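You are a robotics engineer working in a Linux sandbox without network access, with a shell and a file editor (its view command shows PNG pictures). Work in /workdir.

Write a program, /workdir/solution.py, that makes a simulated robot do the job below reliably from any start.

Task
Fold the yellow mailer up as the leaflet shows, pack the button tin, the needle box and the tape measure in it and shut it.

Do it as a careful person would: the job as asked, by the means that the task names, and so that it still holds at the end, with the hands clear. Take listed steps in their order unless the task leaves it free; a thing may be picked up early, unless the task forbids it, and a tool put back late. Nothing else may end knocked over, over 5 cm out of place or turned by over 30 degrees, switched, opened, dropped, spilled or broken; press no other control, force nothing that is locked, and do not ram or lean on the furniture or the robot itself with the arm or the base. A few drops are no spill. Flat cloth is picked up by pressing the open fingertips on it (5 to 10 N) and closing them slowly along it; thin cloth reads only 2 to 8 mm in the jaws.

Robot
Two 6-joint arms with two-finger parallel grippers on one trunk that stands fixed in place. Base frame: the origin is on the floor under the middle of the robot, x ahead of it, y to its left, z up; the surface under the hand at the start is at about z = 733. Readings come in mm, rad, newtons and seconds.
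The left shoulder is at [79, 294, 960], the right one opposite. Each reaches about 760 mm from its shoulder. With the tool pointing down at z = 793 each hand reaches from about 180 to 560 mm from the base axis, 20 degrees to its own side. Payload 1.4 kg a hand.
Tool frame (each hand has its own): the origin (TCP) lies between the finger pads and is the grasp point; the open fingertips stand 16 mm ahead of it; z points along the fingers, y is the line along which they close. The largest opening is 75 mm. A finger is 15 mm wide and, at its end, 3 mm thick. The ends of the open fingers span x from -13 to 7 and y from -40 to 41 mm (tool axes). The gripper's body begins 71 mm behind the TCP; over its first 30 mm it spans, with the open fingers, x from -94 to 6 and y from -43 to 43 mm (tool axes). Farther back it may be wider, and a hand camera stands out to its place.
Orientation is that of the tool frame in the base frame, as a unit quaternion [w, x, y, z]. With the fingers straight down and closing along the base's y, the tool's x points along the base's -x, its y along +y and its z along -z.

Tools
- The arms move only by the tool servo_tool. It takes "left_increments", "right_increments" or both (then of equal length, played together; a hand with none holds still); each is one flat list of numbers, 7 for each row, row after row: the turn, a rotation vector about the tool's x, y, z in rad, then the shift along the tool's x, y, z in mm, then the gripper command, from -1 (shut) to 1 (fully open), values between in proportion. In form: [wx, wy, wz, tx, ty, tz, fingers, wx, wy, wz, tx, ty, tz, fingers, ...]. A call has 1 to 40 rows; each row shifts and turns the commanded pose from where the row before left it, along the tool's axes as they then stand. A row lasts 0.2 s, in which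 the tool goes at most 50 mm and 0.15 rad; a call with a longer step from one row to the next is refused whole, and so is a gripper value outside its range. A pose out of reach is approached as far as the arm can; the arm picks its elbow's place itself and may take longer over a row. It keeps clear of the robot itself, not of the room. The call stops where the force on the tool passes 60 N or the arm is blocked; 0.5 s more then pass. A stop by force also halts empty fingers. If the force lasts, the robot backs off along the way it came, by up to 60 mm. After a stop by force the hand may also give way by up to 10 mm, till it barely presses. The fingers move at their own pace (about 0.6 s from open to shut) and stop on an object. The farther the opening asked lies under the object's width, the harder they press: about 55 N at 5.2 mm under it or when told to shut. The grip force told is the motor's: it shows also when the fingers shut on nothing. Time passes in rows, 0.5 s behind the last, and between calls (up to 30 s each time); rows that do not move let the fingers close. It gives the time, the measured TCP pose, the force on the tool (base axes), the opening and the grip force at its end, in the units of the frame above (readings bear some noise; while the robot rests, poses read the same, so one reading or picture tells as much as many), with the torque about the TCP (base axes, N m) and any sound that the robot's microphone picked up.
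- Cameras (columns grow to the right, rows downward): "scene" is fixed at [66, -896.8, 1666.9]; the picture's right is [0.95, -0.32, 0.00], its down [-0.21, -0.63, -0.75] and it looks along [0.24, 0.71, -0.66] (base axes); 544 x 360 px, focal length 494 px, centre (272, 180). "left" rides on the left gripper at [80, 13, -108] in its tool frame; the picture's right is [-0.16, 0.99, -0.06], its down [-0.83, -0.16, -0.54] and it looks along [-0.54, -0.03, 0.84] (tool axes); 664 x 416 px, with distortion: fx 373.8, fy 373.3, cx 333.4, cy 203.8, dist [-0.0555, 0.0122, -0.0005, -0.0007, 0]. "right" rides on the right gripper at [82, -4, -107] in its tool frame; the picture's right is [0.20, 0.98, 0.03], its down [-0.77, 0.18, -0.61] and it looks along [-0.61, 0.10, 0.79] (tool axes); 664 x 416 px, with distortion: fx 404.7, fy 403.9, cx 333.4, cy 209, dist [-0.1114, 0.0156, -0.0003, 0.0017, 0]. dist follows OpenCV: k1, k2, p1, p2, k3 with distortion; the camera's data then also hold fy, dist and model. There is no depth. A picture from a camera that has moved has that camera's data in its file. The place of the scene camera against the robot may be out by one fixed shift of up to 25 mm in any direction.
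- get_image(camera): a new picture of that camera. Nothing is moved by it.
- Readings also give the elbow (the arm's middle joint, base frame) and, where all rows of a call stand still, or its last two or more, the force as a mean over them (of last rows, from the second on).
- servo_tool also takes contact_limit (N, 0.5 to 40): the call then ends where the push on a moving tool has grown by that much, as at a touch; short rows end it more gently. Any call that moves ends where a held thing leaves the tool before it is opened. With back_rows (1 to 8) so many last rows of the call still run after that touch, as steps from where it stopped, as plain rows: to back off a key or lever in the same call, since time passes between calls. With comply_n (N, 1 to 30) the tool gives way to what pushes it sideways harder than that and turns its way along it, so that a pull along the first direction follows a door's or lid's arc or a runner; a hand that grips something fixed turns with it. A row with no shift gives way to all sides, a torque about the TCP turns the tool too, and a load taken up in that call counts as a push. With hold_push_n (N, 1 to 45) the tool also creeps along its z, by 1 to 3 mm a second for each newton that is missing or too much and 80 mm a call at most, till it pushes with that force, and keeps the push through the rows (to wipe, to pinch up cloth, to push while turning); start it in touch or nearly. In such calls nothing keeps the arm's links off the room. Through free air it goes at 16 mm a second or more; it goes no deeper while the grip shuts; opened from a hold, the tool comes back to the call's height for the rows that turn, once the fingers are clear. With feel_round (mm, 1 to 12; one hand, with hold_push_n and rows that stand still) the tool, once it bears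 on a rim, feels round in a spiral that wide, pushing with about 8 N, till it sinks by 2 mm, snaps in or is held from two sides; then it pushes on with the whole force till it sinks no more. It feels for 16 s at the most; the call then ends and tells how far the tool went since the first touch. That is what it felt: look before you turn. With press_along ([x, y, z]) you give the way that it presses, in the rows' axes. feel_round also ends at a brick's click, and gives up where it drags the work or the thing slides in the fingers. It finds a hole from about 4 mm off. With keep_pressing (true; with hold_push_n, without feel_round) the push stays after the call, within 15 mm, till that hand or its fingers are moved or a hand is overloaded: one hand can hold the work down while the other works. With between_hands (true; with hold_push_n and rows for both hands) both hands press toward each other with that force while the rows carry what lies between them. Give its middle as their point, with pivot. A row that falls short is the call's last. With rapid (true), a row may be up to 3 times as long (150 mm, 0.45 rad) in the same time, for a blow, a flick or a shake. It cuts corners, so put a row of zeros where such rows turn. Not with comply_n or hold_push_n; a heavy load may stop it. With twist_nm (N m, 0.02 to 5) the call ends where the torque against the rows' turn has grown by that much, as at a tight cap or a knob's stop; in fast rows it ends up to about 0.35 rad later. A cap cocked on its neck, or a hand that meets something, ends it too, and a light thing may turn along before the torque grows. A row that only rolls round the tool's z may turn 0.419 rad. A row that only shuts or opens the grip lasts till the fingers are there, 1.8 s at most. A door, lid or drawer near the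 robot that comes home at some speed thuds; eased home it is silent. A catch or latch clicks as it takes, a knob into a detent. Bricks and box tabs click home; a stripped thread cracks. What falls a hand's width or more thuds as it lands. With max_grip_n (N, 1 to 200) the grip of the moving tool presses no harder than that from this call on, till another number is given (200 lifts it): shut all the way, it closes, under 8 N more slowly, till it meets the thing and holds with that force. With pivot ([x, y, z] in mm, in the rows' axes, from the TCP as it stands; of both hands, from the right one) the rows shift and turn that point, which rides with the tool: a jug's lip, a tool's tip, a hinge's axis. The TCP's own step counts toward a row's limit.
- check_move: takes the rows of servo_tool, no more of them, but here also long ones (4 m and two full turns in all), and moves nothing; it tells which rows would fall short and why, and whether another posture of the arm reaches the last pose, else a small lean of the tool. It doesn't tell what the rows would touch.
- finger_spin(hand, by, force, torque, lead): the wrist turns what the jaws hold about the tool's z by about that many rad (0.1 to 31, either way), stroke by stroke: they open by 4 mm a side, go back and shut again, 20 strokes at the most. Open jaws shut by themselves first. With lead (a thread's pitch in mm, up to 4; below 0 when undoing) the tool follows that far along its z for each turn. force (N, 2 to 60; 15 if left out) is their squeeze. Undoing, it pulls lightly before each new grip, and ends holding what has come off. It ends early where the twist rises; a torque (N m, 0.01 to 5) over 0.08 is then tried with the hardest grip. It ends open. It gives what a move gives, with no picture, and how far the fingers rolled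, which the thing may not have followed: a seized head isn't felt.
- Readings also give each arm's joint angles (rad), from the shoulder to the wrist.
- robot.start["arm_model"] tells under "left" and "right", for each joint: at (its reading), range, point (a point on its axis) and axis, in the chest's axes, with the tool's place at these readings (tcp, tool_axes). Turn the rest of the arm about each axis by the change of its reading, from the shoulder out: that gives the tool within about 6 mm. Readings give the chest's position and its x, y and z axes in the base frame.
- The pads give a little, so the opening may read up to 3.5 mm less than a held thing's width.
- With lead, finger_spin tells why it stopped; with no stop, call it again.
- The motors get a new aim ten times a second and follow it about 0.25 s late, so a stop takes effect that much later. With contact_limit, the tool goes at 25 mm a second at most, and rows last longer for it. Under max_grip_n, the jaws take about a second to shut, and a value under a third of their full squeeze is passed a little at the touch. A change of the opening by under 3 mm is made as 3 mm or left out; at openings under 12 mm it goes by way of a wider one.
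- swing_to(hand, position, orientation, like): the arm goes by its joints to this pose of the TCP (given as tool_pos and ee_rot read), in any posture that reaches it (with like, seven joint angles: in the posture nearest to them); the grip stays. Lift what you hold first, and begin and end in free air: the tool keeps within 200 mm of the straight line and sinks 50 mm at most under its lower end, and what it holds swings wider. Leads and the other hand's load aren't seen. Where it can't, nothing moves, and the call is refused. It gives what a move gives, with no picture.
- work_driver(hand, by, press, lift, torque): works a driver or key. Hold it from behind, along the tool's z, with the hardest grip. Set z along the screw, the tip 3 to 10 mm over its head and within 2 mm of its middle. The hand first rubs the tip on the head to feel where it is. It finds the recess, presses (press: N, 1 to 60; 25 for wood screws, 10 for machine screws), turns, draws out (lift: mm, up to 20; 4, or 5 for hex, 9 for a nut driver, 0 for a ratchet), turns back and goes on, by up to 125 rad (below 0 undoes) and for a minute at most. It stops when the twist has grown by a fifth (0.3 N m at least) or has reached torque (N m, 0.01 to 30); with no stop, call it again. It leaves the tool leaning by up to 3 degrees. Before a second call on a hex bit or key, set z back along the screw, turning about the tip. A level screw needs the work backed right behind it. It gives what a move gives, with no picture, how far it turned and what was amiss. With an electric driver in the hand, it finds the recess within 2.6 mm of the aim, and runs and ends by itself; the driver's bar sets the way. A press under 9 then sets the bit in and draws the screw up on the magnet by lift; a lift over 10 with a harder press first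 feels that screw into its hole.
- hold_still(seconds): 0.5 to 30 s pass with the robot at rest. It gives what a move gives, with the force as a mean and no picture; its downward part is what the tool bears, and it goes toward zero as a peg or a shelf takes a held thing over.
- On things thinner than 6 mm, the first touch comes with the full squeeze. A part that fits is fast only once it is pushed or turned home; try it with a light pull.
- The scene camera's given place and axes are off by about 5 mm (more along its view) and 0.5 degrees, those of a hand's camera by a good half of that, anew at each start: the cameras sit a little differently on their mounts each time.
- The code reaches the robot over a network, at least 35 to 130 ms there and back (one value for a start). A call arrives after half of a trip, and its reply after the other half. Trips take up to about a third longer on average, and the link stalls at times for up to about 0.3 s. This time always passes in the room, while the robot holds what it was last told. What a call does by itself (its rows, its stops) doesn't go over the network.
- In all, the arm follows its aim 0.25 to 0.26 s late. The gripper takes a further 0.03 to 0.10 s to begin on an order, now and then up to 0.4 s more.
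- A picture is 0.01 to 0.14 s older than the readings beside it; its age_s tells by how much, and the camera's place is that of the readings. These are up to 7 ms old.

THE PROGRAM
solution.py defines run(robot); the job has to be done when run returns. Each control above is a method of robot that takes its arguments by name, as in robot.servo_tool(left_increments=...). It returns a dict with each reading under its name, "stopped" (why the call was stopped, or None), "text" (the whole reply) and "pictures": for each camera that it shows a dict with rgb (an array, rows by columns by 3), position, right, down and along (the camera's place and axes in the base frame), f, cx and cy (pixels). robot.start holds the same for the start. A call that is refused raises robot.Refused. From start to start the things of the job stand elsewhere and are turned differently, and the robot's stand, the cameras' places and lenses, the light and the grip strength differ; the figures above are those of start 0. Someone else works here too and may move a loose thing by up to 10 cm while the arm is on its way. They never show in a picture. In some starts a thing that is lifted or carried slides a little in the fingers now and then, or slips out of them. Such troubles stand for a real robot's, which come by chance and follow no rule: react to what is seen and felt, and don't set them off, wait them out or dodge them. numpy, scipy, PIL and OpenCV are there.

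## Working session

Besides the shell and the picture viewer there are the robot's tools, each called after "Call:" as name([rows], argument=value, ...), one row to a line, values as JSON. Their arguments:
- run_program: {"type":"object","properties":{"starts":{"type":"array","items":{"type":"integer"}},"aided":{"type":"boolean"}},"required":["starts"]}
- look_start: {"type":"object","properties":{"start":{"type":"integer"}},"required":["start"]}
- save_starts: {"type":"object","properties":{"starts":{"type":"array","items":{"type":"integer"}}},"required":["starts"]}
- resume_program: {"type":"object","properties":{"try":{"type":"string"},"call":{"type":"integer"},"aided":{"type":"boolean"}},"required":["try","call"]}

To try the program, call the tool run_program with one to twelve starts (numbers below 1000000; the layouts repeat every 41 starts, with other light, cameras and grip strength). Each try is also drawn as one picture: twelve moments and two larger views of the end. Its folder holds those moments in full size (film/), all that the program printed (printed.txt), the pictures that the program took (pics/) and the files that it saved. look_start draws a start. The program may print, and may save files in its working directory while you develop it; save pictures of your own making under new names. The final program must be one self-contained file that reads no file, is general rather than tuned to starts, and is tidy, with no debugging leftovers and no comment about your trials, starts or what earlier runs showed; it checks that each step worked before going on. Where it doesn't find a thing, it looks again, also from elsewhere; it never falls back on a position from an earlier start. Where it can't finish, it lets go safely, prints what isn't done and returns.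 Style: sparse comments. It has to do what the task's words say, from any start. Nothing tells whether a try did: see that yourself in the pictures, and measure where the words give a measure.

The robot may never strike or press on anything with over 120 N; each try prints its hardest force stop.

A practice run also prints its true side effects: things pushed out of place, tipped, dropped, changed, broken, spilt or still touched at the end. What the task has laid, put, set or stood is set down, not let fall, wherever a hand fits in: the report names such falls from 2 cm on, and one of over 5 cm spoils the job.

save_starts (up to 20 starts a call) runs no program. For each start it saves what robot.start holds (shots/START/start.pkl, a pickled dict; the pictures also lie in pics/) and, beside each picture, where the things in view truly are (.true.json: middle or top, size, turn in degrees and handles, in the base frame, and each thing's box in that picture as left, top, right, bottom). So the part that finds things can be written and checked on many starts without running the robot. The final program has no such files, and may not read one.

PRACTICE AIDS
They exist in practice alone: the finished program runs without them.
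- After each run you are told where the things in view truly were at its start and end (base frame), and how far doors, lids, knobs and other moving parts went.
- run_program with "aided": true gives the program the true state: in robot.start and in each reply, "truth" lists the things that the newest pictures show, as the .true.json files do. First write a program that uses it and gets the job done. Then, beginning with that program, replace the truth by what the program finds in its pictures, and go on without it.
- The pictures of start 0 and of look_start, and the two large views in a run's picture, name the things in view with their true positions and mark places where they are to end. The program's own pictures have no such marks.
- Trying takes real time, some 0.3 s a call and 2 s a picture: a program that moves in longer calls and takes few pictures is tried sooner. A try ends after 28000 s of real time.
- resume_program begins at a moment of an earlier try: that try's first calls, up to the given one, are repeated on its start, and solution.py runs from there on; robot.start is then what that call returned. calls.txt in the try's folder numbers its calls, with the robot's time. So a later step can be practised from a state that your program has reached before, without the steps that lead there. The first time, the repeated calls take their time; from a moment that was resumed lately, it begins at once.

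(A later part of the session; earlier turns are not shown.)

```bash
cd /workdir && cat src/rig.py src/bench.py
```

```text
TIP = vec(0, 0, 16)


class Trouble(Exception):
    pass


class Pose:
    """Where a hand's fingertips (midway between them) are, its axes, its opening and the force it exerts."""

    def __init__(self, p, R, gap=0.0, push=(0, 0, 0)):
        self.p, self.R, self.gap, self.push = np.array(p, float), R, float(gap), np.array(push, float)

    def moved(self, d=(0, 0, 0), gap=None, push=(0, 0, 0)):
        return Pose(self.p + d, self.R, self.gap if gap is None else gap, push)

    def lowest(self):
        return self.p[2] - abs(self.R[2, :2]) @ (6, self.gap / 2)

    def toward(self, other, t):
        return Pose(self.p + t * (other.p - self.p), self.R @ turn(t * turn_of(self.R.T @ other.R)),
                    self.gap + t * (other.gap - self.gap), self.push + t * (other.push - self.push))


def stance(camera, toward=0.0, tilt=0.0):
    """Tool axes: upright with the camera at this bearing, then tilted to point toward a bearing."""
    return rz(toward) @ ry(-tilt) @ rz(camera + 180 - toward) @ DOWN


class Rig:
    """Moves both hands through true poses."""

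    def __init__(self, robot):
        self.robot, self.last = robot, robot.start
        self.arm = {h: Arm(h) for h in HANDS}
        self.sent, self.aim, self.q, self.lead = {h: self.read(h) for h in HANDS}, {}, {}, {}
        self.clicks, self.carried, self.adrift, self.chest = 0, {}, set(), 166
        for h in HANDS:
            self.adopt(h, self.last[h + '_opening'])

    def read(self, h):
        return np.array(self.last[h + '_tool_pos']), from_quat(self.last[h + '_ee_rot'])

    def angles(self, h):
        """The joint angles, with the flex under load that the motors don't see."""
        q = solve_arm(h, *self.read(h))[0]
        return q - FLEX * (solve_arm(h, *self.sent[h])[0] - self.lead[h] - q)

    def at(self, h):
        p, R = self.arm[h].true(self.angles(h))
        return Pose(p + R @ TIP, R, self.last[h + '_opening'])

    def holds(self):
        return all(self.last[h + '_opening'] > 0.75 * width and self.last[h + '_grasp_force'] > 0.5
                   for h, width in self.carried.items())

    def adopt(self, h, gap):
        self.lead[h] = np.zeros(6)
        self.q[h], self.aim[h] = self.angles(h), self.at(h).moved(gap=gap)

    def rebase(self, h):
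        p, R = self.arm[h].true(self.q[h])
        self.aim[h] = Pose(p + R @ TIP, R, self.aim[h].gap)

    def joints(self, h, pose):
        return self.arm[h].joints(pose.p - pose.R @ TIP, pose.R)

    def reaches(self, h, *poses):
        """Whether the arm takes these poses with room to spare, clear of the robot's chest."""
        for pose in poses:
            q, room = self.joints(h, pose)
            if room < 0.1:
                return False
            solids = self.arm[h].solids(q, pose.gap)
            corners = np.concatenate([*solids[:2], solids[2] + (16, 0, 0), solids[3], *solids[-2:]])
            if ((corners[:, 0] < self.chest) & (corners[:, 2] < 915)).any():
                return False
        return True

    def command(self, h, pose):
        q, room = self.joints(h, pose)
        if room < 0.005:
            raise Trouble('the %s hand cannot reach %s' % (h, pose.p.round()))
        # The command leads each joint by its friction.
        lead = self.lead[h]
        self.lead[h] = np.clip(lead + 3 * (q - self.q[h]), np.minimum(lead, -DRAG), np.maximum(lead, DRAG))
        self.lead[h] += (np.clip(self.lead[h], -DRAG, DRAG) - self.lead[h]) * np.minimum(1, 10 * abs(q - self.q[h]))
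        P, A, p, R = chain(h, q)
        wind = np.cross(A, p + R @ TIP - P) @ pose.push / STIFFNESS
        self.aim[h], self.q[h] = pose, q
        return Pose(*chain(h, q + self.lead[h] + wind)[2:], pose.gap)

    def row(self, h, pose):
        p0, R0 = self.sent[h]
        self.sent[h] = pose.p, pose.R
        return [*turn_of(R0.T @ pose.R), *(R0.T @ (pose.p - p0)), np.clip(pose.gap / 37.5 - 1, -1, 1)]

    def paced(self, orders):
        """The same orders, with steps put in where they lie more than a row apart."""
        steps = {h: [Pose(*self.sent[h])] for h in orders}
        for poses in zip(*orders.values()):
            legs = {h: (steps[h][-1], pose) for h, pose in zip(orders, poses)}
            n = int(max(max(np.linalg.norm(b.p - a.p) / 48, np.linalg.norm(turn_of(a.R.T @ b.R)) / 0.145)
                        for a, b in legs.values())) + 1
            for h, (a, b) in legs.items():
                steps[h] += [a.toward(b, (k + 1) / n).moved(gap=b.gap) for k in range(n)]
        return {h: poses[1:] for h, poses in steps.items()}

    def send(self, orders, options):
        """Plays the first of these orders; gives those that are left."""
        orders, sent, done = self.paced(orders), dict(self.sent), 40
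        idle = {h: self.read(h) for h in HANDS if h not in orders}
        rows = {h + '_increments': [float(x) for pose in poses[:done] for x in self.row(h, pose)]
                for h, poses in orders.items()}
        try:
            self.hear(self.robot.servo_tool(**rows, **options))
        except self.robot.Refused as why:
            self.sent = sent
            raise Trouble(str(why))
        stopped, short = self.last['stopped'], re.search(r'(left|right) hand out of reach.*?row\D*(\d+)', self.last['text'])
        if short and not stopped:
            for h, poses in orders.items():
                before, last = [Pose(*sent[h]), *poses][int(short[2]) - 1:][:2]
                end = before.toward(last, 0.5 if h == short[1] else 1)
                self.sent[h] = end.p, end.R
            self.adrift |= set(orders)
            self.chest += 10 * ("robot's body" in self.last['text'] and np.linalg.norm(self.aim[short[1]].push) < 8)
            raise Trouble('the %s hand fell short' % short[1])
        if stopped:
            self.sent, self.adrift = {h: idle.get(h, self.read(h)) for h in HANDS}, set(HANDS)
            if not self.holds() or 'left the tool' not in stopped:
                raise Trouble('a move was cut short: %s' % stopped)
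            # A stop also takes the push off the hand that holds the work.
            done = int(stopped.split('row')[1].split()[0])
            count = max(map(len, orders.values()))
            orders = {h: orders.get(h, [Pose(*sent[h], self.aim[h].gap)] * count) for h in HANDS}
            orders = {h: poses + poses[-1:] for h, poses in orders.items()}
        return {h: poses[done:] for h, poses in orders.items()}

    def play(self, paths, **options):
        gaps = {h: self.aim[h].gap for h in HANDS}
        try:
            orders = {h: [self.command(h, pose) for pose in path] for h, path in paths.items()}
            while all(orders.values()):
                orders = self.send(orders, options)
        except Trouble:
            for h in self.adrift.union(paths):
                self.adopt(h, gaps[h] if h in self.carried or not gaps[h] else self.last[h + '_opening'])
            raise

    def resync(self, h):
        """After a stop the command is known only roughly. It lies midway between the rests reached from two sides."""
        self.adrift.discard(h)
        q, rests = solve_arm(h, *self.sent[h])[0], []
        for swing in (0.025, -0.025):
            self.send({h: [Pose(*chain(h, q + k * swing)[2:], self.aim[h].gap) for k in (1, 1, 0.5, 0, 0)]}, {})
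            rests.append(solve_arm(h, *self.read(h))[0])
        self.sent[h], self.lead[h] = chain(h, np.mean(rests, axis=0))[2:], DRAG.copy()

    def hear(self, reply):
        self.last = reply
        self.clicks += reply['text'].count('click')

    def picture(self, h):
        reply = self.robot.get_image(camera=h)
        self.clicks += reply['text'].count('click')
        return reply['pictures'][h]

    def wait(self, seconds):
        self.hear(self.robot.hold_still(seconds=seconds))

    def go(self, ways, speed=120.0, rest=0, **options):
        """Takes each named hand through its poses, in step with the other."""
        ways = {h: [w] if isinstance(w, Pose) else list(w) for h, w in ways.items()}
        paths = {h: [self.aim[h]] for h in ways}
        for i in range(max(map(len, ways.values()))):
            legs = {h: (paths[h][-1], w[min(i, len(w) - 1)]) for h, w in ways.items()}
            n = max(max(np.linalg.norm(b.p - a.p) / (0.2 * speed), np.linalg.norm(turn_of(a.R.T @ b.R)) / 0.125,
                        abs(b.gap - a.gap) / 25, np.linalg.norm(b.push - a.push) / 4, 1) for a, b in legs.values())
            n = int(np.ceil(n - 1e-6))
            for h, (a, b) in legs.items():
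                paths[h] += [a.toward(b, (k + 1) / n) for k in range(n)]
        self.play({h: p[1:] + p[-1:] * rest for h, p in paths.items()}, **options)

    def detour(self, h, goal):
        """Poses on the way along which the joints turn evenly to a goal."""
        end = self.joints(h, goal)[0]
        tools = map(self.arm[h].true, np.linspace(self.q[h], end, 2 + int(5 * abs(end - self.q[h]).max()))[1:-1])
        return [Pose(p + R @ TIP, R, goal.gap) for p, R in tools] + [goal]

    def settle(self, *hands, within=0.8):
        """Trims the commands of hands in free air till they stand where they should."""
        for _ in range(4):
            off = [h for h in hands if np.linalg.norm(self.at(h).p - self.aim[h].p) > within]
            if not off:
                return
            for h in off:
                self.lead[h] = np.clip(self.lead[h] + self.q[h] - self.angles(h), -3 * DRAG, 3 * DRAG)
            self.play({h: [self.aim[h]] for h in off})

    def give(self, h, pose):
        """The matrix that tells how far (mm) the fingertips yield to a force."""
        P, A, p, R = chain(h, self.joints(h, pose)[0])
        levers = np.cross(A, p + R @ TIP - P)
        return levers.T / STIFFNESS @ levers

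    def bear(self, h, steps, force=0.0, most=12.0, speed=70.0):
        """Follows (pose, way) steps against a resistance, pushing along each way as hard as it takes."""
        for i, (pose, way) in enumerate(steps + steps[-1:] * 4):
            self.go({h: pose.moved(push=pose.push + force * way)}, speed)
            lag = (pose.p - self.at(h).p) @ way
            if i >= len(steps) - 1 and (abs(lag) < 1.2 or force >= most):
                break
            force = np.clip(force + lag / (way @ self.give(h, pose) @ way), 0, most)
        return force

    def follow(self, ways, most=11.0):
        """Keeps the fingertips to these poses, whichever way a light load pushes them."""
        push, count = {h: self.aim[h].push for h in ways}, max(map(len, ways.values()))
        for i in range(count + 4):
            self.go({h: way[min(i, len(way) - 1)].moved(push=push[h]) for h, way in ways.items()}, 40)
            lags = {h: self.aim[h].p - self.at(h).p for h in ways}
            if i >= count - 1 and max(map(np.linalg.norm, lags.values())) < 2:
                break
            for h, lag in lags.items():
                push[h] = push[h] + np.linalg.solve(self.give(h, self.aim[h]) + 0.5 * np.eye(3), lag)
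                push[h] *= most / max(most, np.linalg.norm(push[h]))


HAND = {1: 'right', -1: 'left'}
WORK = 405
OVERVIEW = [((140, -90, 170), (-90, 0, 0), 75), ((260, -40, 300), (-160, 40, 20), 0), ((410, -60, 290), (-180, 130, 20), 0),
            ((420, -190, 290), (-50, 20, 20), 0), ((350, -110, 300), (10, 60, 30), 0), ((230, -20, 300), (0, 100, 10), 75)]
OVER_TRAY = [((170, -88, 150), (-90, 180, 15), 75)]
BESIDE_LID = [((190, -58, 195), (-30, 150, 29), 75), ((190, -58, 122), (-30, 150, 42), 75)]
STUDY = [((120, -50, 120), (0, 100, 38), 75), ((110, -40, 190), (-20, 130, 35), 0), ((120, 40, 200), (-10, 180, 35), 75),
         ((80, 40, 120), (0, 175, 25), 0), ((140, 20, 110), (-45, 0, 0), 75), ((200, 0, 110), (-60, 160, 30), 0),
         ((70, 60, 100), (-90, 180, 35), 75), ((150, 60, 100), (-90, 180, 10), 0), ((115, -40, 110), (-90, 90, 27), 75),
         ((130, 20, 170), (-110, 75, 30), 0), ((110, -60, 120), (-135, 0, 0), 75), ((130, -20, 130), (-90, 90, 15), 0)]


def wrap(deg):
    return (deg + 180) % 360 - 180


def cs(deg):
    return np.cos(np.radians(deg)), np.sin(np.radians(deg))


def homeward(s, p):
    """The bearing from a place to this side's shoulder."""
    return np.degrees(np.arctan2(-300 * s - p[1], 60 - p[0]))


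class Bench:
    """The mailer and the hands about it. A side is 1 for the right hand and -1 for the left. Poses are given for
    the right hand, in the mailer's frame (x to its right, y toward its lid), and mirrored for the left."""

    def __init__(self, robot):
        self.rig = Rig(robot)
        self.sight = Sight(self.rig)
        self.box = dict(x=WORK, y=0, z=730, yaw=-90, **dict.fromkeys(CREASES, 0.0))
        self.table, self.things, self.posts = None, {}, OVER_TRAY

    def way(self, s, *v):
        return rz(self.box['yaw']) @ (vec(s, 1, 1) * v)

    def pose(self, s, p, axes, gap=0, pad=(0, 0, 0), push=(0, 0, 0)):
        """With pad, p is the place of the fingertip that lies on that side."""
        R = stance(*axes) if isinstance(axes, tuple) else axes
        R = rz(self.box['yaw']) @ (vec(s, 1, 1)[:, None] * R * vec(1, s, 1))
        shift = R[:, 1] * np.sign(R[:, 1] @ self.way(s, *pad)) * gap / 2
        return Pose(origin(self.box) + self.way(s, *p) - shift, R, gap, self.way(s, *push))

    def fixed(self, s, p, axes, gap):
        """A pose about the middle of the work place, wherever the mailer lies."""
        pose, R = self.pose(s, p, axes, gap), rz(-90 - self.box['yaw'])
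        return Pose(vec(WORK, 0, self.box['z']) + R @ (pose.p - origin(self.box)), R @ pose.R, gap)

    def swung(self, pose, pivot, R, push=(0, 0, 0)):
        M = rz(self.box['yaw'])
        pivot, R = origin(self.box) + M @ pivot, M @ R @ M.T
        return Pose(pivot + R @ (pose.p - pivot), R @ pose.R, pose.gap, M @ push)

    def aim(self, s):
        return self.rig.aim[HAND[s]]

    def at(self, s):
        return self.rig.at(HAND[s])

    def go(self, ways, speed=120.0, rest=0, **options):
        self.rig.go({HAND[s]: way for s, way in ways.items()}, speed, rest, **options)

    def grip(self, s, gap=0, force=200):
        for _ in range(4):
            before = self.at(s).gap
            self.rig.play({HAND[s]: [self.aim(s).moved(gap=gap)] * 4}, max_grip_n=force)
            if force > 50 or abs(self.at(s).gap - before) < 0.5:
                break
        return self.at(s).gap

    def grip_lightly(self, s, width):
        """Tries ever narrower openings till the thing is felt, since a force limit is passed at the touch."""
        for gap in np.arange(width + 4.2, width - 8, -0.45):
            self.rig.play({HAND[s]: [self.aim(s).moved(gap=gap + more) for more in (4.5, 4.5, 0, 0)]}, max_grip_n=7.5)
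            if self.rig.last[HAND[s] + '_grasp_force'] > 1.9:
                break
        return self.at(s).gap

    def loosen(self, s, gap):
        self.grip(s, gap, 4.5)
        self.grip(s, gap)

    def lift(self, s, z=100):
        aim = self.aim(s)
        if aim.push.any() or aim.p[2] < self.box['z'] + z - 1:
            tops = [aim.moved(rz(homeward(s, aim.p)) @ vec(back, 0, max(0, self.box['z'] + z - aim.p[2])))
                    for back in range(0, 70, 10)]
            self.go({s: [aim.moved(), next((top for top in tops if self.rig.reaches(HAND[s], top)), tops[0])]})

    def let_go(self, s, gap=30):
        self.go({s: self.at(s).moved(gap=self.aim(s).gap)}, rest=2)
        free = self.aim(s).moved(gap=max(gap, self.aim(s).gap))
        self.go({s: [free, free, free.moved(-50 * free.R[:, 2])]}, max_grip_n=200)

    def come_round(self, s):
        """Lifts a hand; from far behind the upright lid, it also comes back by the side."""
        self.lift(s)
        if self.box['back'] > 45 and self.aim(s).p[0] > self.box['x'] + 150:
            self.withdraw(s)

    def park(self, *sides, post=0):
        for s in sides:
            self.come_round(s)
        shift = np.clip(origin(self.box) - (WORK, 0, 0), (-70, -30, 0), (50, 30, 0))
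        self.go({s: self.rig.detour(HAND[s], self.fixed(s, *self.posts[post]).moved(shift)) for s in sides}, 180)
        for s in sides:
            if HAND[s] in self.rig.adrift:
                self.rig.resync(HAND[s])

    def withdraw(self, s):
        self.lift(s)
        self.go({s: self.rig.detour(HAND[s], self.fixed(s, (370, -90, 150), (-90, 0, 0), 75))}, 180)

    def views(self, *sides):
        self.rig.wait(0.5)
        return [self.sight.view(HAND[s]) for s in sides]

    def tour(self, stops):
        views = []
        for s in HAND:
            self.come_round(s)
        for stop in stops:
            self.go({s: self.rig.detour(HAND[s], self.fixed(s, *stop)) for s in HAND}, 200)
            views += self.views(*HAND)
        return views

    def match(self, views, state, ranges, slack):
        loose = {k: 1.0 if state[k] == 0 else 3.0 for k in CREASES}
        place = dict(x=slack, y=slack, yaw=slack / 2)
        state = search(views, state, ranges)
        rough = refine(views, state, {**place, **dict.fromkeys(ranges, 6.0)}, radii=(14, 10, 7, 5)).state
        return refine(views, search(views, rough, ranges), {**place, **loose, **dict.fromkeys(ranges, 6.0)},
                      radii=(7, 5, 3, 2.5))

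    def look(self, sides, ranges={}, earlier=[]):
        """Updates the mailer's place, and the named creases within their ranges, from these hands' cameras."""
        views = earlier + self.views(*sides)
        fit = self.match(views, self.box, ranges, 4.0)
        for state in (self.box, fit.state) if fit.share < 0.72 else ():
            def moved(d):
                return {**state, **{k: self.box[k] + x for k, x in zip(PLACE, d * (1, 1, 0.6))}}
            shift = climb(lambda d: likeness(views, moved(d), 0), np.zeros(3), (16, 6, 2))
            fit = max(fit, self.match(views, moved(shift), ranges, 6.0), key=lambda f: f.met * f.share)
        if fit.share < 0.45 or fit.met < 25:
            raise Trouble('the mailer is not as expected')
        self.box.update({k: fit.state[k] for k in (*PLACE, *ranges)})
        return fit

    def find_mailer(self, ranges={}):
        def look_round():
            views = []
            for post in range(1, len(self.posts)):
                self.park(*HAND, post=post)
                views += self.views(*HAND)
            self.park(*HAND)
            return self.look(HAND, ranges, views)

        try:
            return look_round()
        except Trouble:
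            views = self.tour(OVERVIEW)
            self.box.update(find_blank(views, self.box)[1])
            self.box.update({k: v for k, v in self.match(views, self.box, ranges, 10).state.items() if k in PLACE})
            return look_round()

    def spares_mailer(self, pose):
        x, y, z = ((carry(frames(self.box), OWNER, EDGE) - pose.p) @ pose.R).T
        hand = (x < 10) & (x > np.maximum(z - 10, -100)) & (abs(y) < pose.gap / 2 + 6 - z / 3) & (abs(z + 100) < 100)
        return not (hand | (abs(np.c_[x - 55, y, z + 137]) < (55, 22, 22)).all(1)).any()
```

```bash
cd /workdir && cat src/walls.py src/arm.py; cat lg.sh
```

```text
class Walls(Setup):
    """Folds the tray. A crease springs back by about a third, so each is bent well past where it is to stand."""

    def hold(self, s, x, y, axes, gap=0, push=(0, 0, -20)):
        self.lift(s)
        self.go({s: [self.pose(s, (x, y, z), axes, gap) for z in (93, 11)]})
        self.go({s: [self.pose(s, (x, y, 4), axes, gap, push=force) for force in ((0, 0, 0), push * UP, push)]}, 30)

    def crease_back_ear(self, s):
        ear, upright, most = HAND[s] + ' back ear', (-90, 180, 7), 148

        def rim(x, z, push=(0, 0, 0)):
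            return self.pose(s, (x, 81, z), upright, 60, (1, 0, 0), push)

        def prying(a, force):
            (c, n), lift = cs(a), min(a / 25, 1)
            return rim(95 + 54 * c, 1 + 54 * n, (-force * c - lift * n, 0, lift * c - force * n))

        def face(a, force=0.0):
            (c, n), over = cs(a), np.clip((a - 70) / 50, 0, 1)
            return self.pose(s, (95 + 36 * c + 1.5 * n, 81, 1.5 + 36 * n - 1.5 * c), (-90, 180, 7 + 15 * over),
                             45 - 10 * over, (1, 0, 0), (-force * n, 0, force * c))

        self.find_mailer({ear: (0, 120)})
        self.hold(-s, 28, 81, (0, 170, 33))
        for force in (6, 8, 4.5, 7, 9):
            self.go({s: rim(159, 70)})
            self.look([s], {ear: (0, 120)})
            if self.box[ear] < 25:
                self.go({s: rim(154, 8)})
                self.go({s: [rim(153, 0, (0, 0, -2)), rim(149, 0, (-2, 0, -4)), rim(149, 0, (-force, 0, -4))]}, 25)
                self.go({s: [prying(a, force) for a in np.linspace(0, 30, 5)]}, 50, rest=1)
                self.go({s: [rim(130, 28, (-2, 0, 0)), face(70, 2.2)]}, 50)
            else:
                self.go({s: [rim(159, 28), face(70)]}, 60)
            self.go({s: [face(a, 2.2) for a in np.linspace(90, most, 4)]}, 50)
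            self.rig.wait(6)
            self.go({s: [face(110), face(80), face(80).moved(50 * UP), rim(159, 90)]}, 70)
            self.look([s], {ear: (0, 120)})
            if self.box[ear] > 85:
                return self.park(-s)
            if self.box[ear] > 50:
                most = min(170, most + (95 - self.box[ear]) / 0.7)
        raise Trouble('the %s does not stand up' % ear)

    def take_ear(self, s, r=19, out=None):
        """Pinches a back ear, as a handle for the back wall."""
        def pinch():
            (c, n), t = cs(self.box['back']), out or 24 + self.box['back'] / 9
            return self.pose(s, (95, 59 + r * c - t * n, 1.5 + r * n + t * c), (-90, 90, 3), 30)

        self.go({s: pinch().moved(self.way(s, 0, -self.box['back'] / 3, 60))})
        self.go({s: pinch()})
        if not 0.8 < self.grip(s) < 7:
            raise Trouble('the back ear is not in the fingers')
        return self.aim(s)

    def raise_back(self, s):
        self.find_mailer({'back': (0, 90)})
        self.hold(-s, 15, 8, (0, 175, 33))
        for _ in range(6):
            start = self.box['back']
            if start > 36:
                return self.park(-s)
            pinch = self.take_ear(s)
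            way = [self.swung(pinch, (0, 59, 1.5), rx(a), rx(start + a) @ vec(0, -0.8, 0.5) * min(a / 5, 4))
                   for a in np.linspace(0, 50, 11)]
            with suppress(Trouble):
                self.go({s: [pose for pose in way if self.rig.reaches(HAND[s], pose)]}, 60)
            self.rig.wait(5)
            self.go({s: [self.swung(pinch, (0, 59, 1.5), rx(a)) for a in (35, 17)]}, 60)
            self.let_go(s)
            self.park(s)
            self.look([s], {'back': (0, 90)})
        raise Trouble('the back wall does not stand up')

    def advance(self):
        """Carries the mailer ahead by both back ears, to make room for the work on the front wall."""
        goal = self.berth(max(WORK + 30, self.table.front + 110))
        if goal['x'] - self.box['x'] > 8 or abs(self.box['yaw'] + 90) > 12:
            pinches = {s: self.take_ear(s) for s in HAND}
            shift, twist = origin(goal) - origin(self.box), rz(-90 - self.box['yaw'])
            self.go({s: self.swung(pinch, (0, 0, 0), twist).moved(shift) for s, pinch in pinches.items()}, 40, rest=2)
            self.box = goal
            for s in HAND:
                self.let_go(s)
            self.find_mailer({'back': (10, 90)})

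    def start_front(self, s):
        """Holds the front wall down and tips the rest up, so that a finger fits under the wall afterwards."""
        for _ in range(3):
            self.find_mailer({'front': (0, 60), 'back': (10, 90)})
            if self.box['front'] > 11:
                return
            self.advance()
            self.hold(-s, 10, -90, (0, 170, 33))
            pinch = self.take_ear(s)
            self.go({s: [self.swung(pinch, (0, -59, 1.5), rx(a), rx(a) @ vec(0, -0.4, 0.9) * min(a / 8, 2.3))
                         for a in np.linspace(0, 50, 8)]}, 70)
            self.rig.wait(5)
            self.go({s: [self.swung(pinch, (0, -59, 1.5), rx(a)) for a in (35, 20)]}, 60)
            self.lift(-s, 70)
            self.go({s: pinch}, 60)
            self.let_go(s)
        raise Trouble('the front wall stays flat')

    def raise_front(self, s):
        def face(a, r=44):
            c, n = cs(a)
            axes = 0, np.interp(a, (50, 110), (90, 115)), 38
            return self.pose(s, (22, -59 - r * c - 4 * n, 1.5 + r * n - 4 * c), axes), self.way(s, 0, n, c)

        most = 154
        self.find_mailer({'front': (0, 100)})
        for n in range(4):
            start = self.box['front']
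            under = max(8, start - 25)
            self.go({s: [face(under, 62)[0].moved(90 * UP), face(under, 62)[0], face(under + 1, 48)[0]]})
            self.hold(-s, 0, 37, (0, 180, 42), 32, (0, -3, -26))
            self.rig.bear(HAND[s], [face(a) for a in np.linspace(start, most, 8)], 2)
            self.rig.wait(6)
            self.go({s: [face(a)[0] for a in (110, 85, 60)]}, 60)
            self.park(s)
            self.find_mailer({'front': (0, 110), 'back': (10, 90)})
            # A wall that leans out lifts its ears, and the side walls then don't close over them.
            if self.box['front'] > 84 - n:
                return
            if self.box['front'] > 50:
                most = min(163, most + (87 - self.box['front']) / 0.6)
        raise Trouble('the front wall does not stand up')

    def on_front(self, s, z=25, gap=0, force=0):
        return self.pose(s, (49 + 0.3 * (z - 25), -60.5, z), (0, 180, 34), gap, push=(0, 0, -force))

    def clamp_front(self, s, force):
        self.lift(s)
        self.go({s: [self.on_front(s, 100, 44), self.on_front(s, 25, 44)]})
        if not 0.8 < self.grip(s) < 7:
            raise Trouble('the front wall is not in the fingers')
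        self.go({s: self.on_front(s, force=force)})

    def centre_tray(self, ranges={}):
        """Finds the tray, and brings it back before the robot by its front wall if it has strayed."""
        for _ in range(3):
            fit = self.find_mailer(ranges)
            goal = self.berth(max(WORK, self.table.front + 72))
            if self.box['lid'] > 14 or (abs(origin(goal) - origin(self.box)).max() < 13 and abs(self.box['yaw'] + 90) < 5):
                return fit
            s = 1 if self.box['yaw'] + 90 + self.box['y'] / 3 < 0 else -1
            self.clamp_front(s, 0)
            self.box = goal
            self.go({s: self.on_front(s)}, 60, rest=1)
            self.rig.settle(HAND[s], within=3)
            self.let_go(s)
        return self.find_mailer(ranges)

    def sweep_front_ear(self, s):
        def face(a, force=0.0):
            c, n = cs(a)
            return self.pose(s, (95 + 27 * c + 7 * n, -59.5 + 27 * n - 7 * c, 36), (np.clip(a - 185, -150, -95), 0, 0),
                             push=(-force * n, force * c, 0))

        ear, most = HAND[s] + ' front ear', 139
        self.centre_tray({'front': (50, 110), ear: (-35, 120)})
        self.clamp_front(-s, 18)
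        for _ in range(4):
            self.look([s], {'front': (70, 100)})
            start = self.box[ear]
            self.go({s: [face(start - 25).moved(60 * UP), face(start - 25)]})
            self.go({s: [face(a, min((a - start) / 20, 2.5)) for a in np.linspace(start, most, 8)]}, 60)
            self.rig.wait(6)
            self.go({s: [face(110), face(70), face(70).moved(50 * UP)]}, 70)
            self.park(s)
            self.look([s], {ear: (-35, 130)})
            if self.box[ear] > 83:
                return self.let_go(-s)
            if self.box[ear] > 50:
                most = min(165, most + (90 - self.box[ear]) / 0.7)
        raise Trouble('the %s does not stay in' % ear)


# Expected size of an arm's reading errors: joint zeros, gains and sags (deg), link lengths,
# base shift and lean, tool shift, camera shift and lean.
ERRORS = np.r_[[2.5] * 6, [0.6] * 6, [0.5] * 6, [1.5] * 3, [8] * 3, [0.8] * 3, [1] * 3, [3] * 3, [0.4] * 3]
DRAG = np.radians([0.11, 0.45, 0.42, 0.28, 0.26, 0.26])
STIFFNESS = vec(78, 78, 78, 10.5, 10.5, 10) * 1000
FLEX = vec(0.25, 0.08, 0.08, 0.07, 0.07, 0.12)


class Arm:
    """Relates what an arm's motors read to where its tool truly is."""

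    def __init__(self, hand):
        self.hand = hand
        self.errors = np.zeros(len(ERRORS))

    def terms(self, q):
        P, A, _, R = chain(self.hand, q)
        spots = np.array([(P[1] + P[2]) / 2, (P[2] + P[3]) / 2, (P[3] + P[4]) / 2,
                          P[4] + 30 * R[:, 2], P[4] + 80 * R[:, 2]])
        weight = vec(13.7, 9.8, 4.4, 3.9, 6.9) / 1000
        lever = np.array([weight[max(j - 1, 0):] @ (spots[max(j - 1, 0):] - P[j]) for j in range(6)])
        load = (lever[:, 0] * A[:, 1] - lever[:, 1] * A[:, 0]) / vec(1, 8, 6, 1, 1, 1)
        return np.array([np.ones(6), q - vec(0.6, 0.7, 1.5, 0.7, 1.57, 0), load - vec(0, 0.8, 0.8, 0, 0, 0)])

    def true(self, q, errors=None, terms=None):
        e = self.errors if errors is None else errors
        terms = self.terms(q) if terms is None else terms
        P, _, p, R = chain(self.hand, q + np.radians((e[:18].reshape(3, 6) * terms).sum(0)))
        p = p + (e[18:21] / vec(264, FORE, 74)) @ (P[2:5] - P[1:4]) + R @ e[27:30]
        B = turn(np.radians(e[24:27]))
        return B @ (p - vec(400, 0, 750)) + vec(400, 0, 750) + e[21:24], B @ R

    def joints(self, p, R):
        """The readings at which the tool truly has this pose, and the room to the limits."""
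        a, A = p, R
        for _ in range(3):
            b, B = self.true(solve_arm(self.hand, a, A)[0])
            a, A = a + p - b, R @ B.T @ A
        return solve_arm(self.hand, a, A)

    def camera(self, q, mount, errors=None, terms=None):
        e = self.errors if errors is None else errors
        p, R = self.true(q, e, terms)
        return p + R @ (mount[0] + e[30:33]), R @ turn(np.radians(e[33:])) @ mount[1]

    def solids(self, q, gap):
        """Corners of convex solids around the fingers, the hand, its camera and the links."""
        p, R = self.true(q)
        finger = np.array([(x, gap / 2 + y, z) for z, back, thick in ((16, -6, 3), (-32, -50, 20), (-58, -92, 27))
                           for x in (6, back) for y in (0, thick)])
        cube = np.array([(x, y, z) for x in (-1, 1) for y in (-1, 1) for z in (-1, 1)])
        parts = [finger, finger * (1, -1, 1), cube * (50, 70, 20) + (-44, 0, -79), cube * 15 + (88, 0, -122)]
        P = chain(self.hand, q)[0]
        ends = [*P[1:5], p + R @ vec(-44, 0, -110)]
        ball = np.r_[np.eye(3), -np.eye(3), cube / 3 ** 0.5]
        return [part @ R.T + p for part in parts] + [np.r_[a + 48 * ball, b + 44 * ball] for a, b in zip(ends, ends[1:])]
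# lg.sh [start glob] [grep pattern] : logs of the newest run
n=$(ls runs | tail -1 | cut -c1-3); for d in runs/${n}_start${1:-*}; do echo "== $d"; grep -E "${2:-.}" $d/log.txt | cut -c1-230; done
```

```bash
cd /workdir && for s in 48 53 69 63; do echo "=== $s"; awk '/^CK 9 /{f=1} /^CK 10 /{f=0} f' runs/127_start$s/log.txt | grep -v '^ *c ' | cut -c1-220 | head -24; done
```

```text
=== 48
CK 9 sweep_front_ear -1 call 446
 451  705s look_round 895 0.89: f=86~86 b=~40 RfE=94~95 box(403,-2,-90) err(0,0,0)
 458  717s prop_back 399 0.86: b=87~90 box(403,-1,-90) err(0,2,0) l e(2,1,1) P(0,0,-16) g2
 461  720s prop_back 407 0.88: b=84~86 box(403,0,-90) err(0,2,0) l e(3,3,3) P(0,0,-16) g2
 464  722s prop_back 394 0.85: b=87~91 box(403,-1,-90) err(0,2,0) l e(2,1,1) P(0,0,-16) g2
 467  725s prop_back 402 0.86: b=84~84 box(403,-2,-89) err(0,1,0) l e(4,3,3) P(0,0,-16) g2
 470  727s prop_back 394 0.86: b=89~91 box(403,0,-90) err(0,2,0) l e(3,0,1) P(0,0,-16) g2
 473  730s prop_back 403 0.87: b=85~87 box(403,0,-90) err(0,2,0) l e(4,3,3) P(0,0,-16) g2
 476  732s prop_back 393 0.85: b=86~90 box(403,-1,-90) err(0,1,0) l e(2,1,1) P(0,0,-16) g2
 478  734s fold_side 392 0.85: Ro=~-1 Rt=~1 Ri=~-1 box(403,-1,-89) err(0,1,0) l e(2,1,1) P(0,0,-16) g2
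 488  758s fold_side 262 0.74: Ro=~43 Rt=1~92 Ri=0~92 LbE=108 box(384,35,-105) err(-2,2,1) l e(-11,5,2) P(0,0,-16) g2
  ! 497 ['the right forearm leant on something, up to 17 N']
  ! 498 ['the right forearm leant on something, up to 15 N']
  ! 499 ['the right forearm leant on something, up to 12 N']
  ! 500 ['the right forearm leant on something, up to 11 N']
  ! 501 ['the right forearm leant on something, up to 10 N']
      bear 0.0
  ! 502 ['the right forearm leant on something, up to 10 N']
  ! 522 ['the right forearm leant on something, up to 20 N']
  ! 523 ['the right forearm leant on something, up to 7 N']
  ! 524 ['the right forearm leant on something, up to 7 N']
 529  825s fold_side 157 0.70: f=92 b=84 Ro=~79 Rt=~90 Ri=4~63 RW=-18 LbE=135 box(364,93,-129) err(0,-1,0) l e(-29,-9,3) P(0,0,-16) g2
 531  831s fold_side 150 0.71: f=92~89 box(363,93,-128) err(0,-1,0) l e(-29,-9,3) P(0,0,-16) g2
  ! 532 ['right hand out of reach, approached as far as the arm can: row 8 (row 8: the arm would meet the other arm; short by 20.0 mm and 0.105 rad)', 'the right forearm leant on something, up to 18 N', 'stopped in row 9
=== 53
CK 9 sweep_front_ear -1 call 444
 449  678s look_round 869 0.88: f=87~88 b=~40 RfE=91~92 box(399,-1,-91) err(1,0,0)
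 456  690s prop_back 373 0.81: b=86~86 LbE=91 box(401,3,-92) err(1,0,0) l e(1,-3,-3) P(0,0,-16) g2
 459  693s prop_back 367 0.80: b=88~88 box(401,3,-92) err(0,0,0) l e(1,-4,-4) P(0,0,-16) g2
 461  694s fold_side 366 0.80: Ro=~-0 Rt=~0 Ri=~0 box(401,3,-92) err(0,0,0) l e(1,-4,-4) P(0,0,-16) g2
 471  718s fold_side 236 0.67: Ro=~43 Rt=~93 Ri=1~93 LbE=108 box(387,34,-105) err(0,0,1) l e(-10,1,-3) P(0,0,-16) g2
      bear 12.0
 487  746s fold_side 181 0.81: Ro=~53 Rt=~23 Ri=2~44 LbE=113 box(383,46,-109) err(-1,0,1) l e(-16,1,-3) P(0,0,-16) g2
  ! 496 ['right hand out of reach, approached as far as the arm can: row 2 (row 2: the arm would meet the other arm; short by 4.0 mm and 0.052 rad)', 'the right forearm leant on something, up to 5 N']
  >> trouble: the right hand fell short
  ! 497 ['the right forearm leant on something, up to 5 N']
  ! 498 ['left hand out of reach, approached as far as the arm can: row 2 (row 2: the arm would meet the other arm; short by 9.0 mm and 0.035 rad)']
  ! 501 ['left hand out of reach, approached as far as the arm can: row 2 (row 2: the arm would meet the other arm; short by 5.0 mm and 0.017 rad)']
      resync right (0,-2,1) (-1,0,0)
      resync left (2,1,3) (1,-2,0)
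 515  787s look_round FAILED: f=85~88 b=43~88 Ro=51 Rt=58 Ri=30 RfE=89 LbE=88 box(383,46,-109) err(29,-10,-24) tilt42
 543  830s look_round FAILED: f=85~88 b=~88 box(461,60,-43) err(108,5,42) tilt42
  >> trouble: the mailer is not as expected
 557  848s look_round FAILED: f=85~88 b=~88 box(461,60,-43) err(108,5,42) tilt42
 585  891s look_round FAILED: f=85~88 b=~88 box(462,58,-43) err(108,3,42) tilt42
  >> trouble: the mailer is not as expected
FAILED
 598  907s end: box(462,58,-43) err(108,3,42) tilt42
real 1279s
=== 69
CK 9 sweep_front_ear -1 call 439
 444  689s look_round 859 0.88: f=86~86 b=~40 RfE=95~97 box(401,-2,-91) err(0,-1,0)
 451  701s prop_back 368 0.81: b=87~87 box(404,-3,-90) err(0,1,-1) l e(2,0,0) P(0,0,-16) g2
 454  704s prop_back 401 0.89: b=89~88 box(404,-2,-90) err(0,2,0) tilt1 l e(1,0,-1) P(0,0,-16) g2
 456  705s fold_side 402 0.89: Ro=~1 Rt=~-0 Ri=-0~-0 box(404,-2,-90) err(1,2,0) tilt1 l e(1,0,-1) P(0,0,-16) g2
 466  730s fold_side 236 0.66: Ro=~43 Rt=1~1 Ri=0~28 LbE=106 box(387,29,-103) err(0,1,0) l e(-12,4,0) P(0,0,-16) g2
  ! 476 ['the right forearm leant on something, up to 10 N']
  ! 477 ['the right forearm leant on something, up to 7 N']
  ! 478 ['the right forearm leant on something, up to 7 N']
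  ! 479 ['the right forearm leant on something, up to 7 N']
  ! 480 ['the right forearm leant on something, up to 6 N']
      bear 0.0
  ! 481 ['the left forearm leant on something, up to 6 N']
  ! 483 ['stopped in row 2 (right hand): the held thing left the tool; the commanded pose is now the measured one']
  ! 484 ['left hand out of reach, approached as far as the arm can: row 1 (row 1: the arm would meet the other arm; short by 27.0 mm and 0.087 rad)']
  >> trouble: the left hand fell short
  ! 490 ['left hand out of reach, approached as far as the arm can: row 3 (row 3: the arm would meet the other arm; short by 20.0 mm and 0.017 rad)']
  ! 491 ['right hand out of reach, approached as far as the arm can: row 2 (row 2: the arm would meet the other arm; short by 19.0 mm and 0.0 rad)']
  ! 492 ['stopped in row 3 (right hand): the held thing left the tool; the commanded pose is now the measured one']
  ! 494 ['stopped in row 3 (right hand): the held thing left the tool; the commanded pose is now the measured one']
      resync left (-1,0,0) (0,0,0)
      resync right (0,0,0) (0,0,0)
 506  785s look_round FAILED: f=86~86 b=47~88 Ro=52 Rt=46 Ri=53 RbE=84 RfE=90 RW=-4 LbE=89 box(387,29,-103) err(76,-32,16) tilt45
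 534  828s look_round FAILED: f=86~86 b=47~88 box(402,14,-83) err(91,-47,36) tilt45
=== 63
CK 9 sweep_front_ear -1 call 427
 432  710s look_round 873 0.87: f=87~87 b=~40 RfE=93~95 box(403,0,-90) err(1,0,0)
 439  723s prop_back 344 0.80: b=86~86 box(404,0,-90) err(1,0,-1) l e(5,-4,-4) P(0,0,-16) g2
 442  725s prop_back 342 0.80: b=89~89 box(404,0,-90) err(1,0,-1) l e(3,-5,-5) P(0,0,-16) g2
 445  728s prop_back 350 0.81: b=88~88 box(404,0,-90) err(1,0,-1) l e(4,-2,-2) P(0,0,-16) g2
 447  730s fold_side 347 0.81: Ro=~-1 Rt=~0 Ri=0~0 box(404,0,-90) err(1,0,-1) l e(4,-2,-3) P(0,0,-16) g2
 457  755s fold_side 328 0.85: Ro=~54 Rt=48~48 Ri=2~2 box(403,1,-89) err(-1,0,0) l e(3,-3,-3) P(0,0,-16) g2
  ! 467 ['stopped in row 2 (right hand): the held thing left the tool; the commanded pose is now the measured one']
      bear 0.0
  ! 484 ['stopped in row 3 (right hand): the held thing left the tool; the commanded pose is now the measured one']
      resync right (-2,-1,0) (0,1,0)
 503  828s fold_side 360 0.88: Ro=~89 Rt=70~91 Ri=~90 RfE=90 box(406,4,-88) err(-1,4,0) l e(3,-3,-3) P(0,0,-16) g2
 505  831s fold_side 363 0.89: f=87~87 box(406,4,-88) err(-1,4,0) l e(3,-3,-3) P(0,0,-16) g2
 516  848s fold_side 379 0.88: Ro=~89 Rt=70~95 Ri=~94 box(407,4,-88) err(0,3,0) l e(3,-3,-3) P(0,0,-16) g2
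 518  851s fold_side 364 0.89: f=87~87 box(407,3,-88) err(1,3,0) l e(3,-3,-3) P(0,0,-16) g2
  ! 528 ['stopped in row 2 (right hand): the held thing left the tool; the commanded pose is now the measured one']
  ! 529 ['stopped in row 4 (right hand): the held thing left the tool; the commanded pose is now the measured one']
      resync right (-2,0,-2) (0,0,0)
 550  911s fold_side 353 0.85: Ro=~89 Rt=78~91 Ri=~90 LbE=87 box(407,2,-88) err(0,3,1) l e(3,-4,-5) P(0,0,-16) g2
 552  914s fold_side 352 0.85: f=87~88 box(407,2,-88) err(0,3,1) l e(3,-4,-5) P(0,0,-16) g2
  ! 558 ['heard: click, click']
 563  931s fold_side 352 0.85: Ro=~88 Rt=93~91 Ri=~89 box(409,1,-88) err(2,3,0) l e(3,-4,-5) P(0,0,-16) g2
 565  934s fold_side 357 0.86: f=88~88 box(409,1,-88) err(2,2,0) l e(3,-4,-5) P(0,0,-16) g2
 576  951s fold_side 359 0.87: Ro=~88 Rt=93~91 Ri=~90 box(409,1,-88) err(3,3,0) l e(3,-4,-5) P(0,0,-16) g2
```

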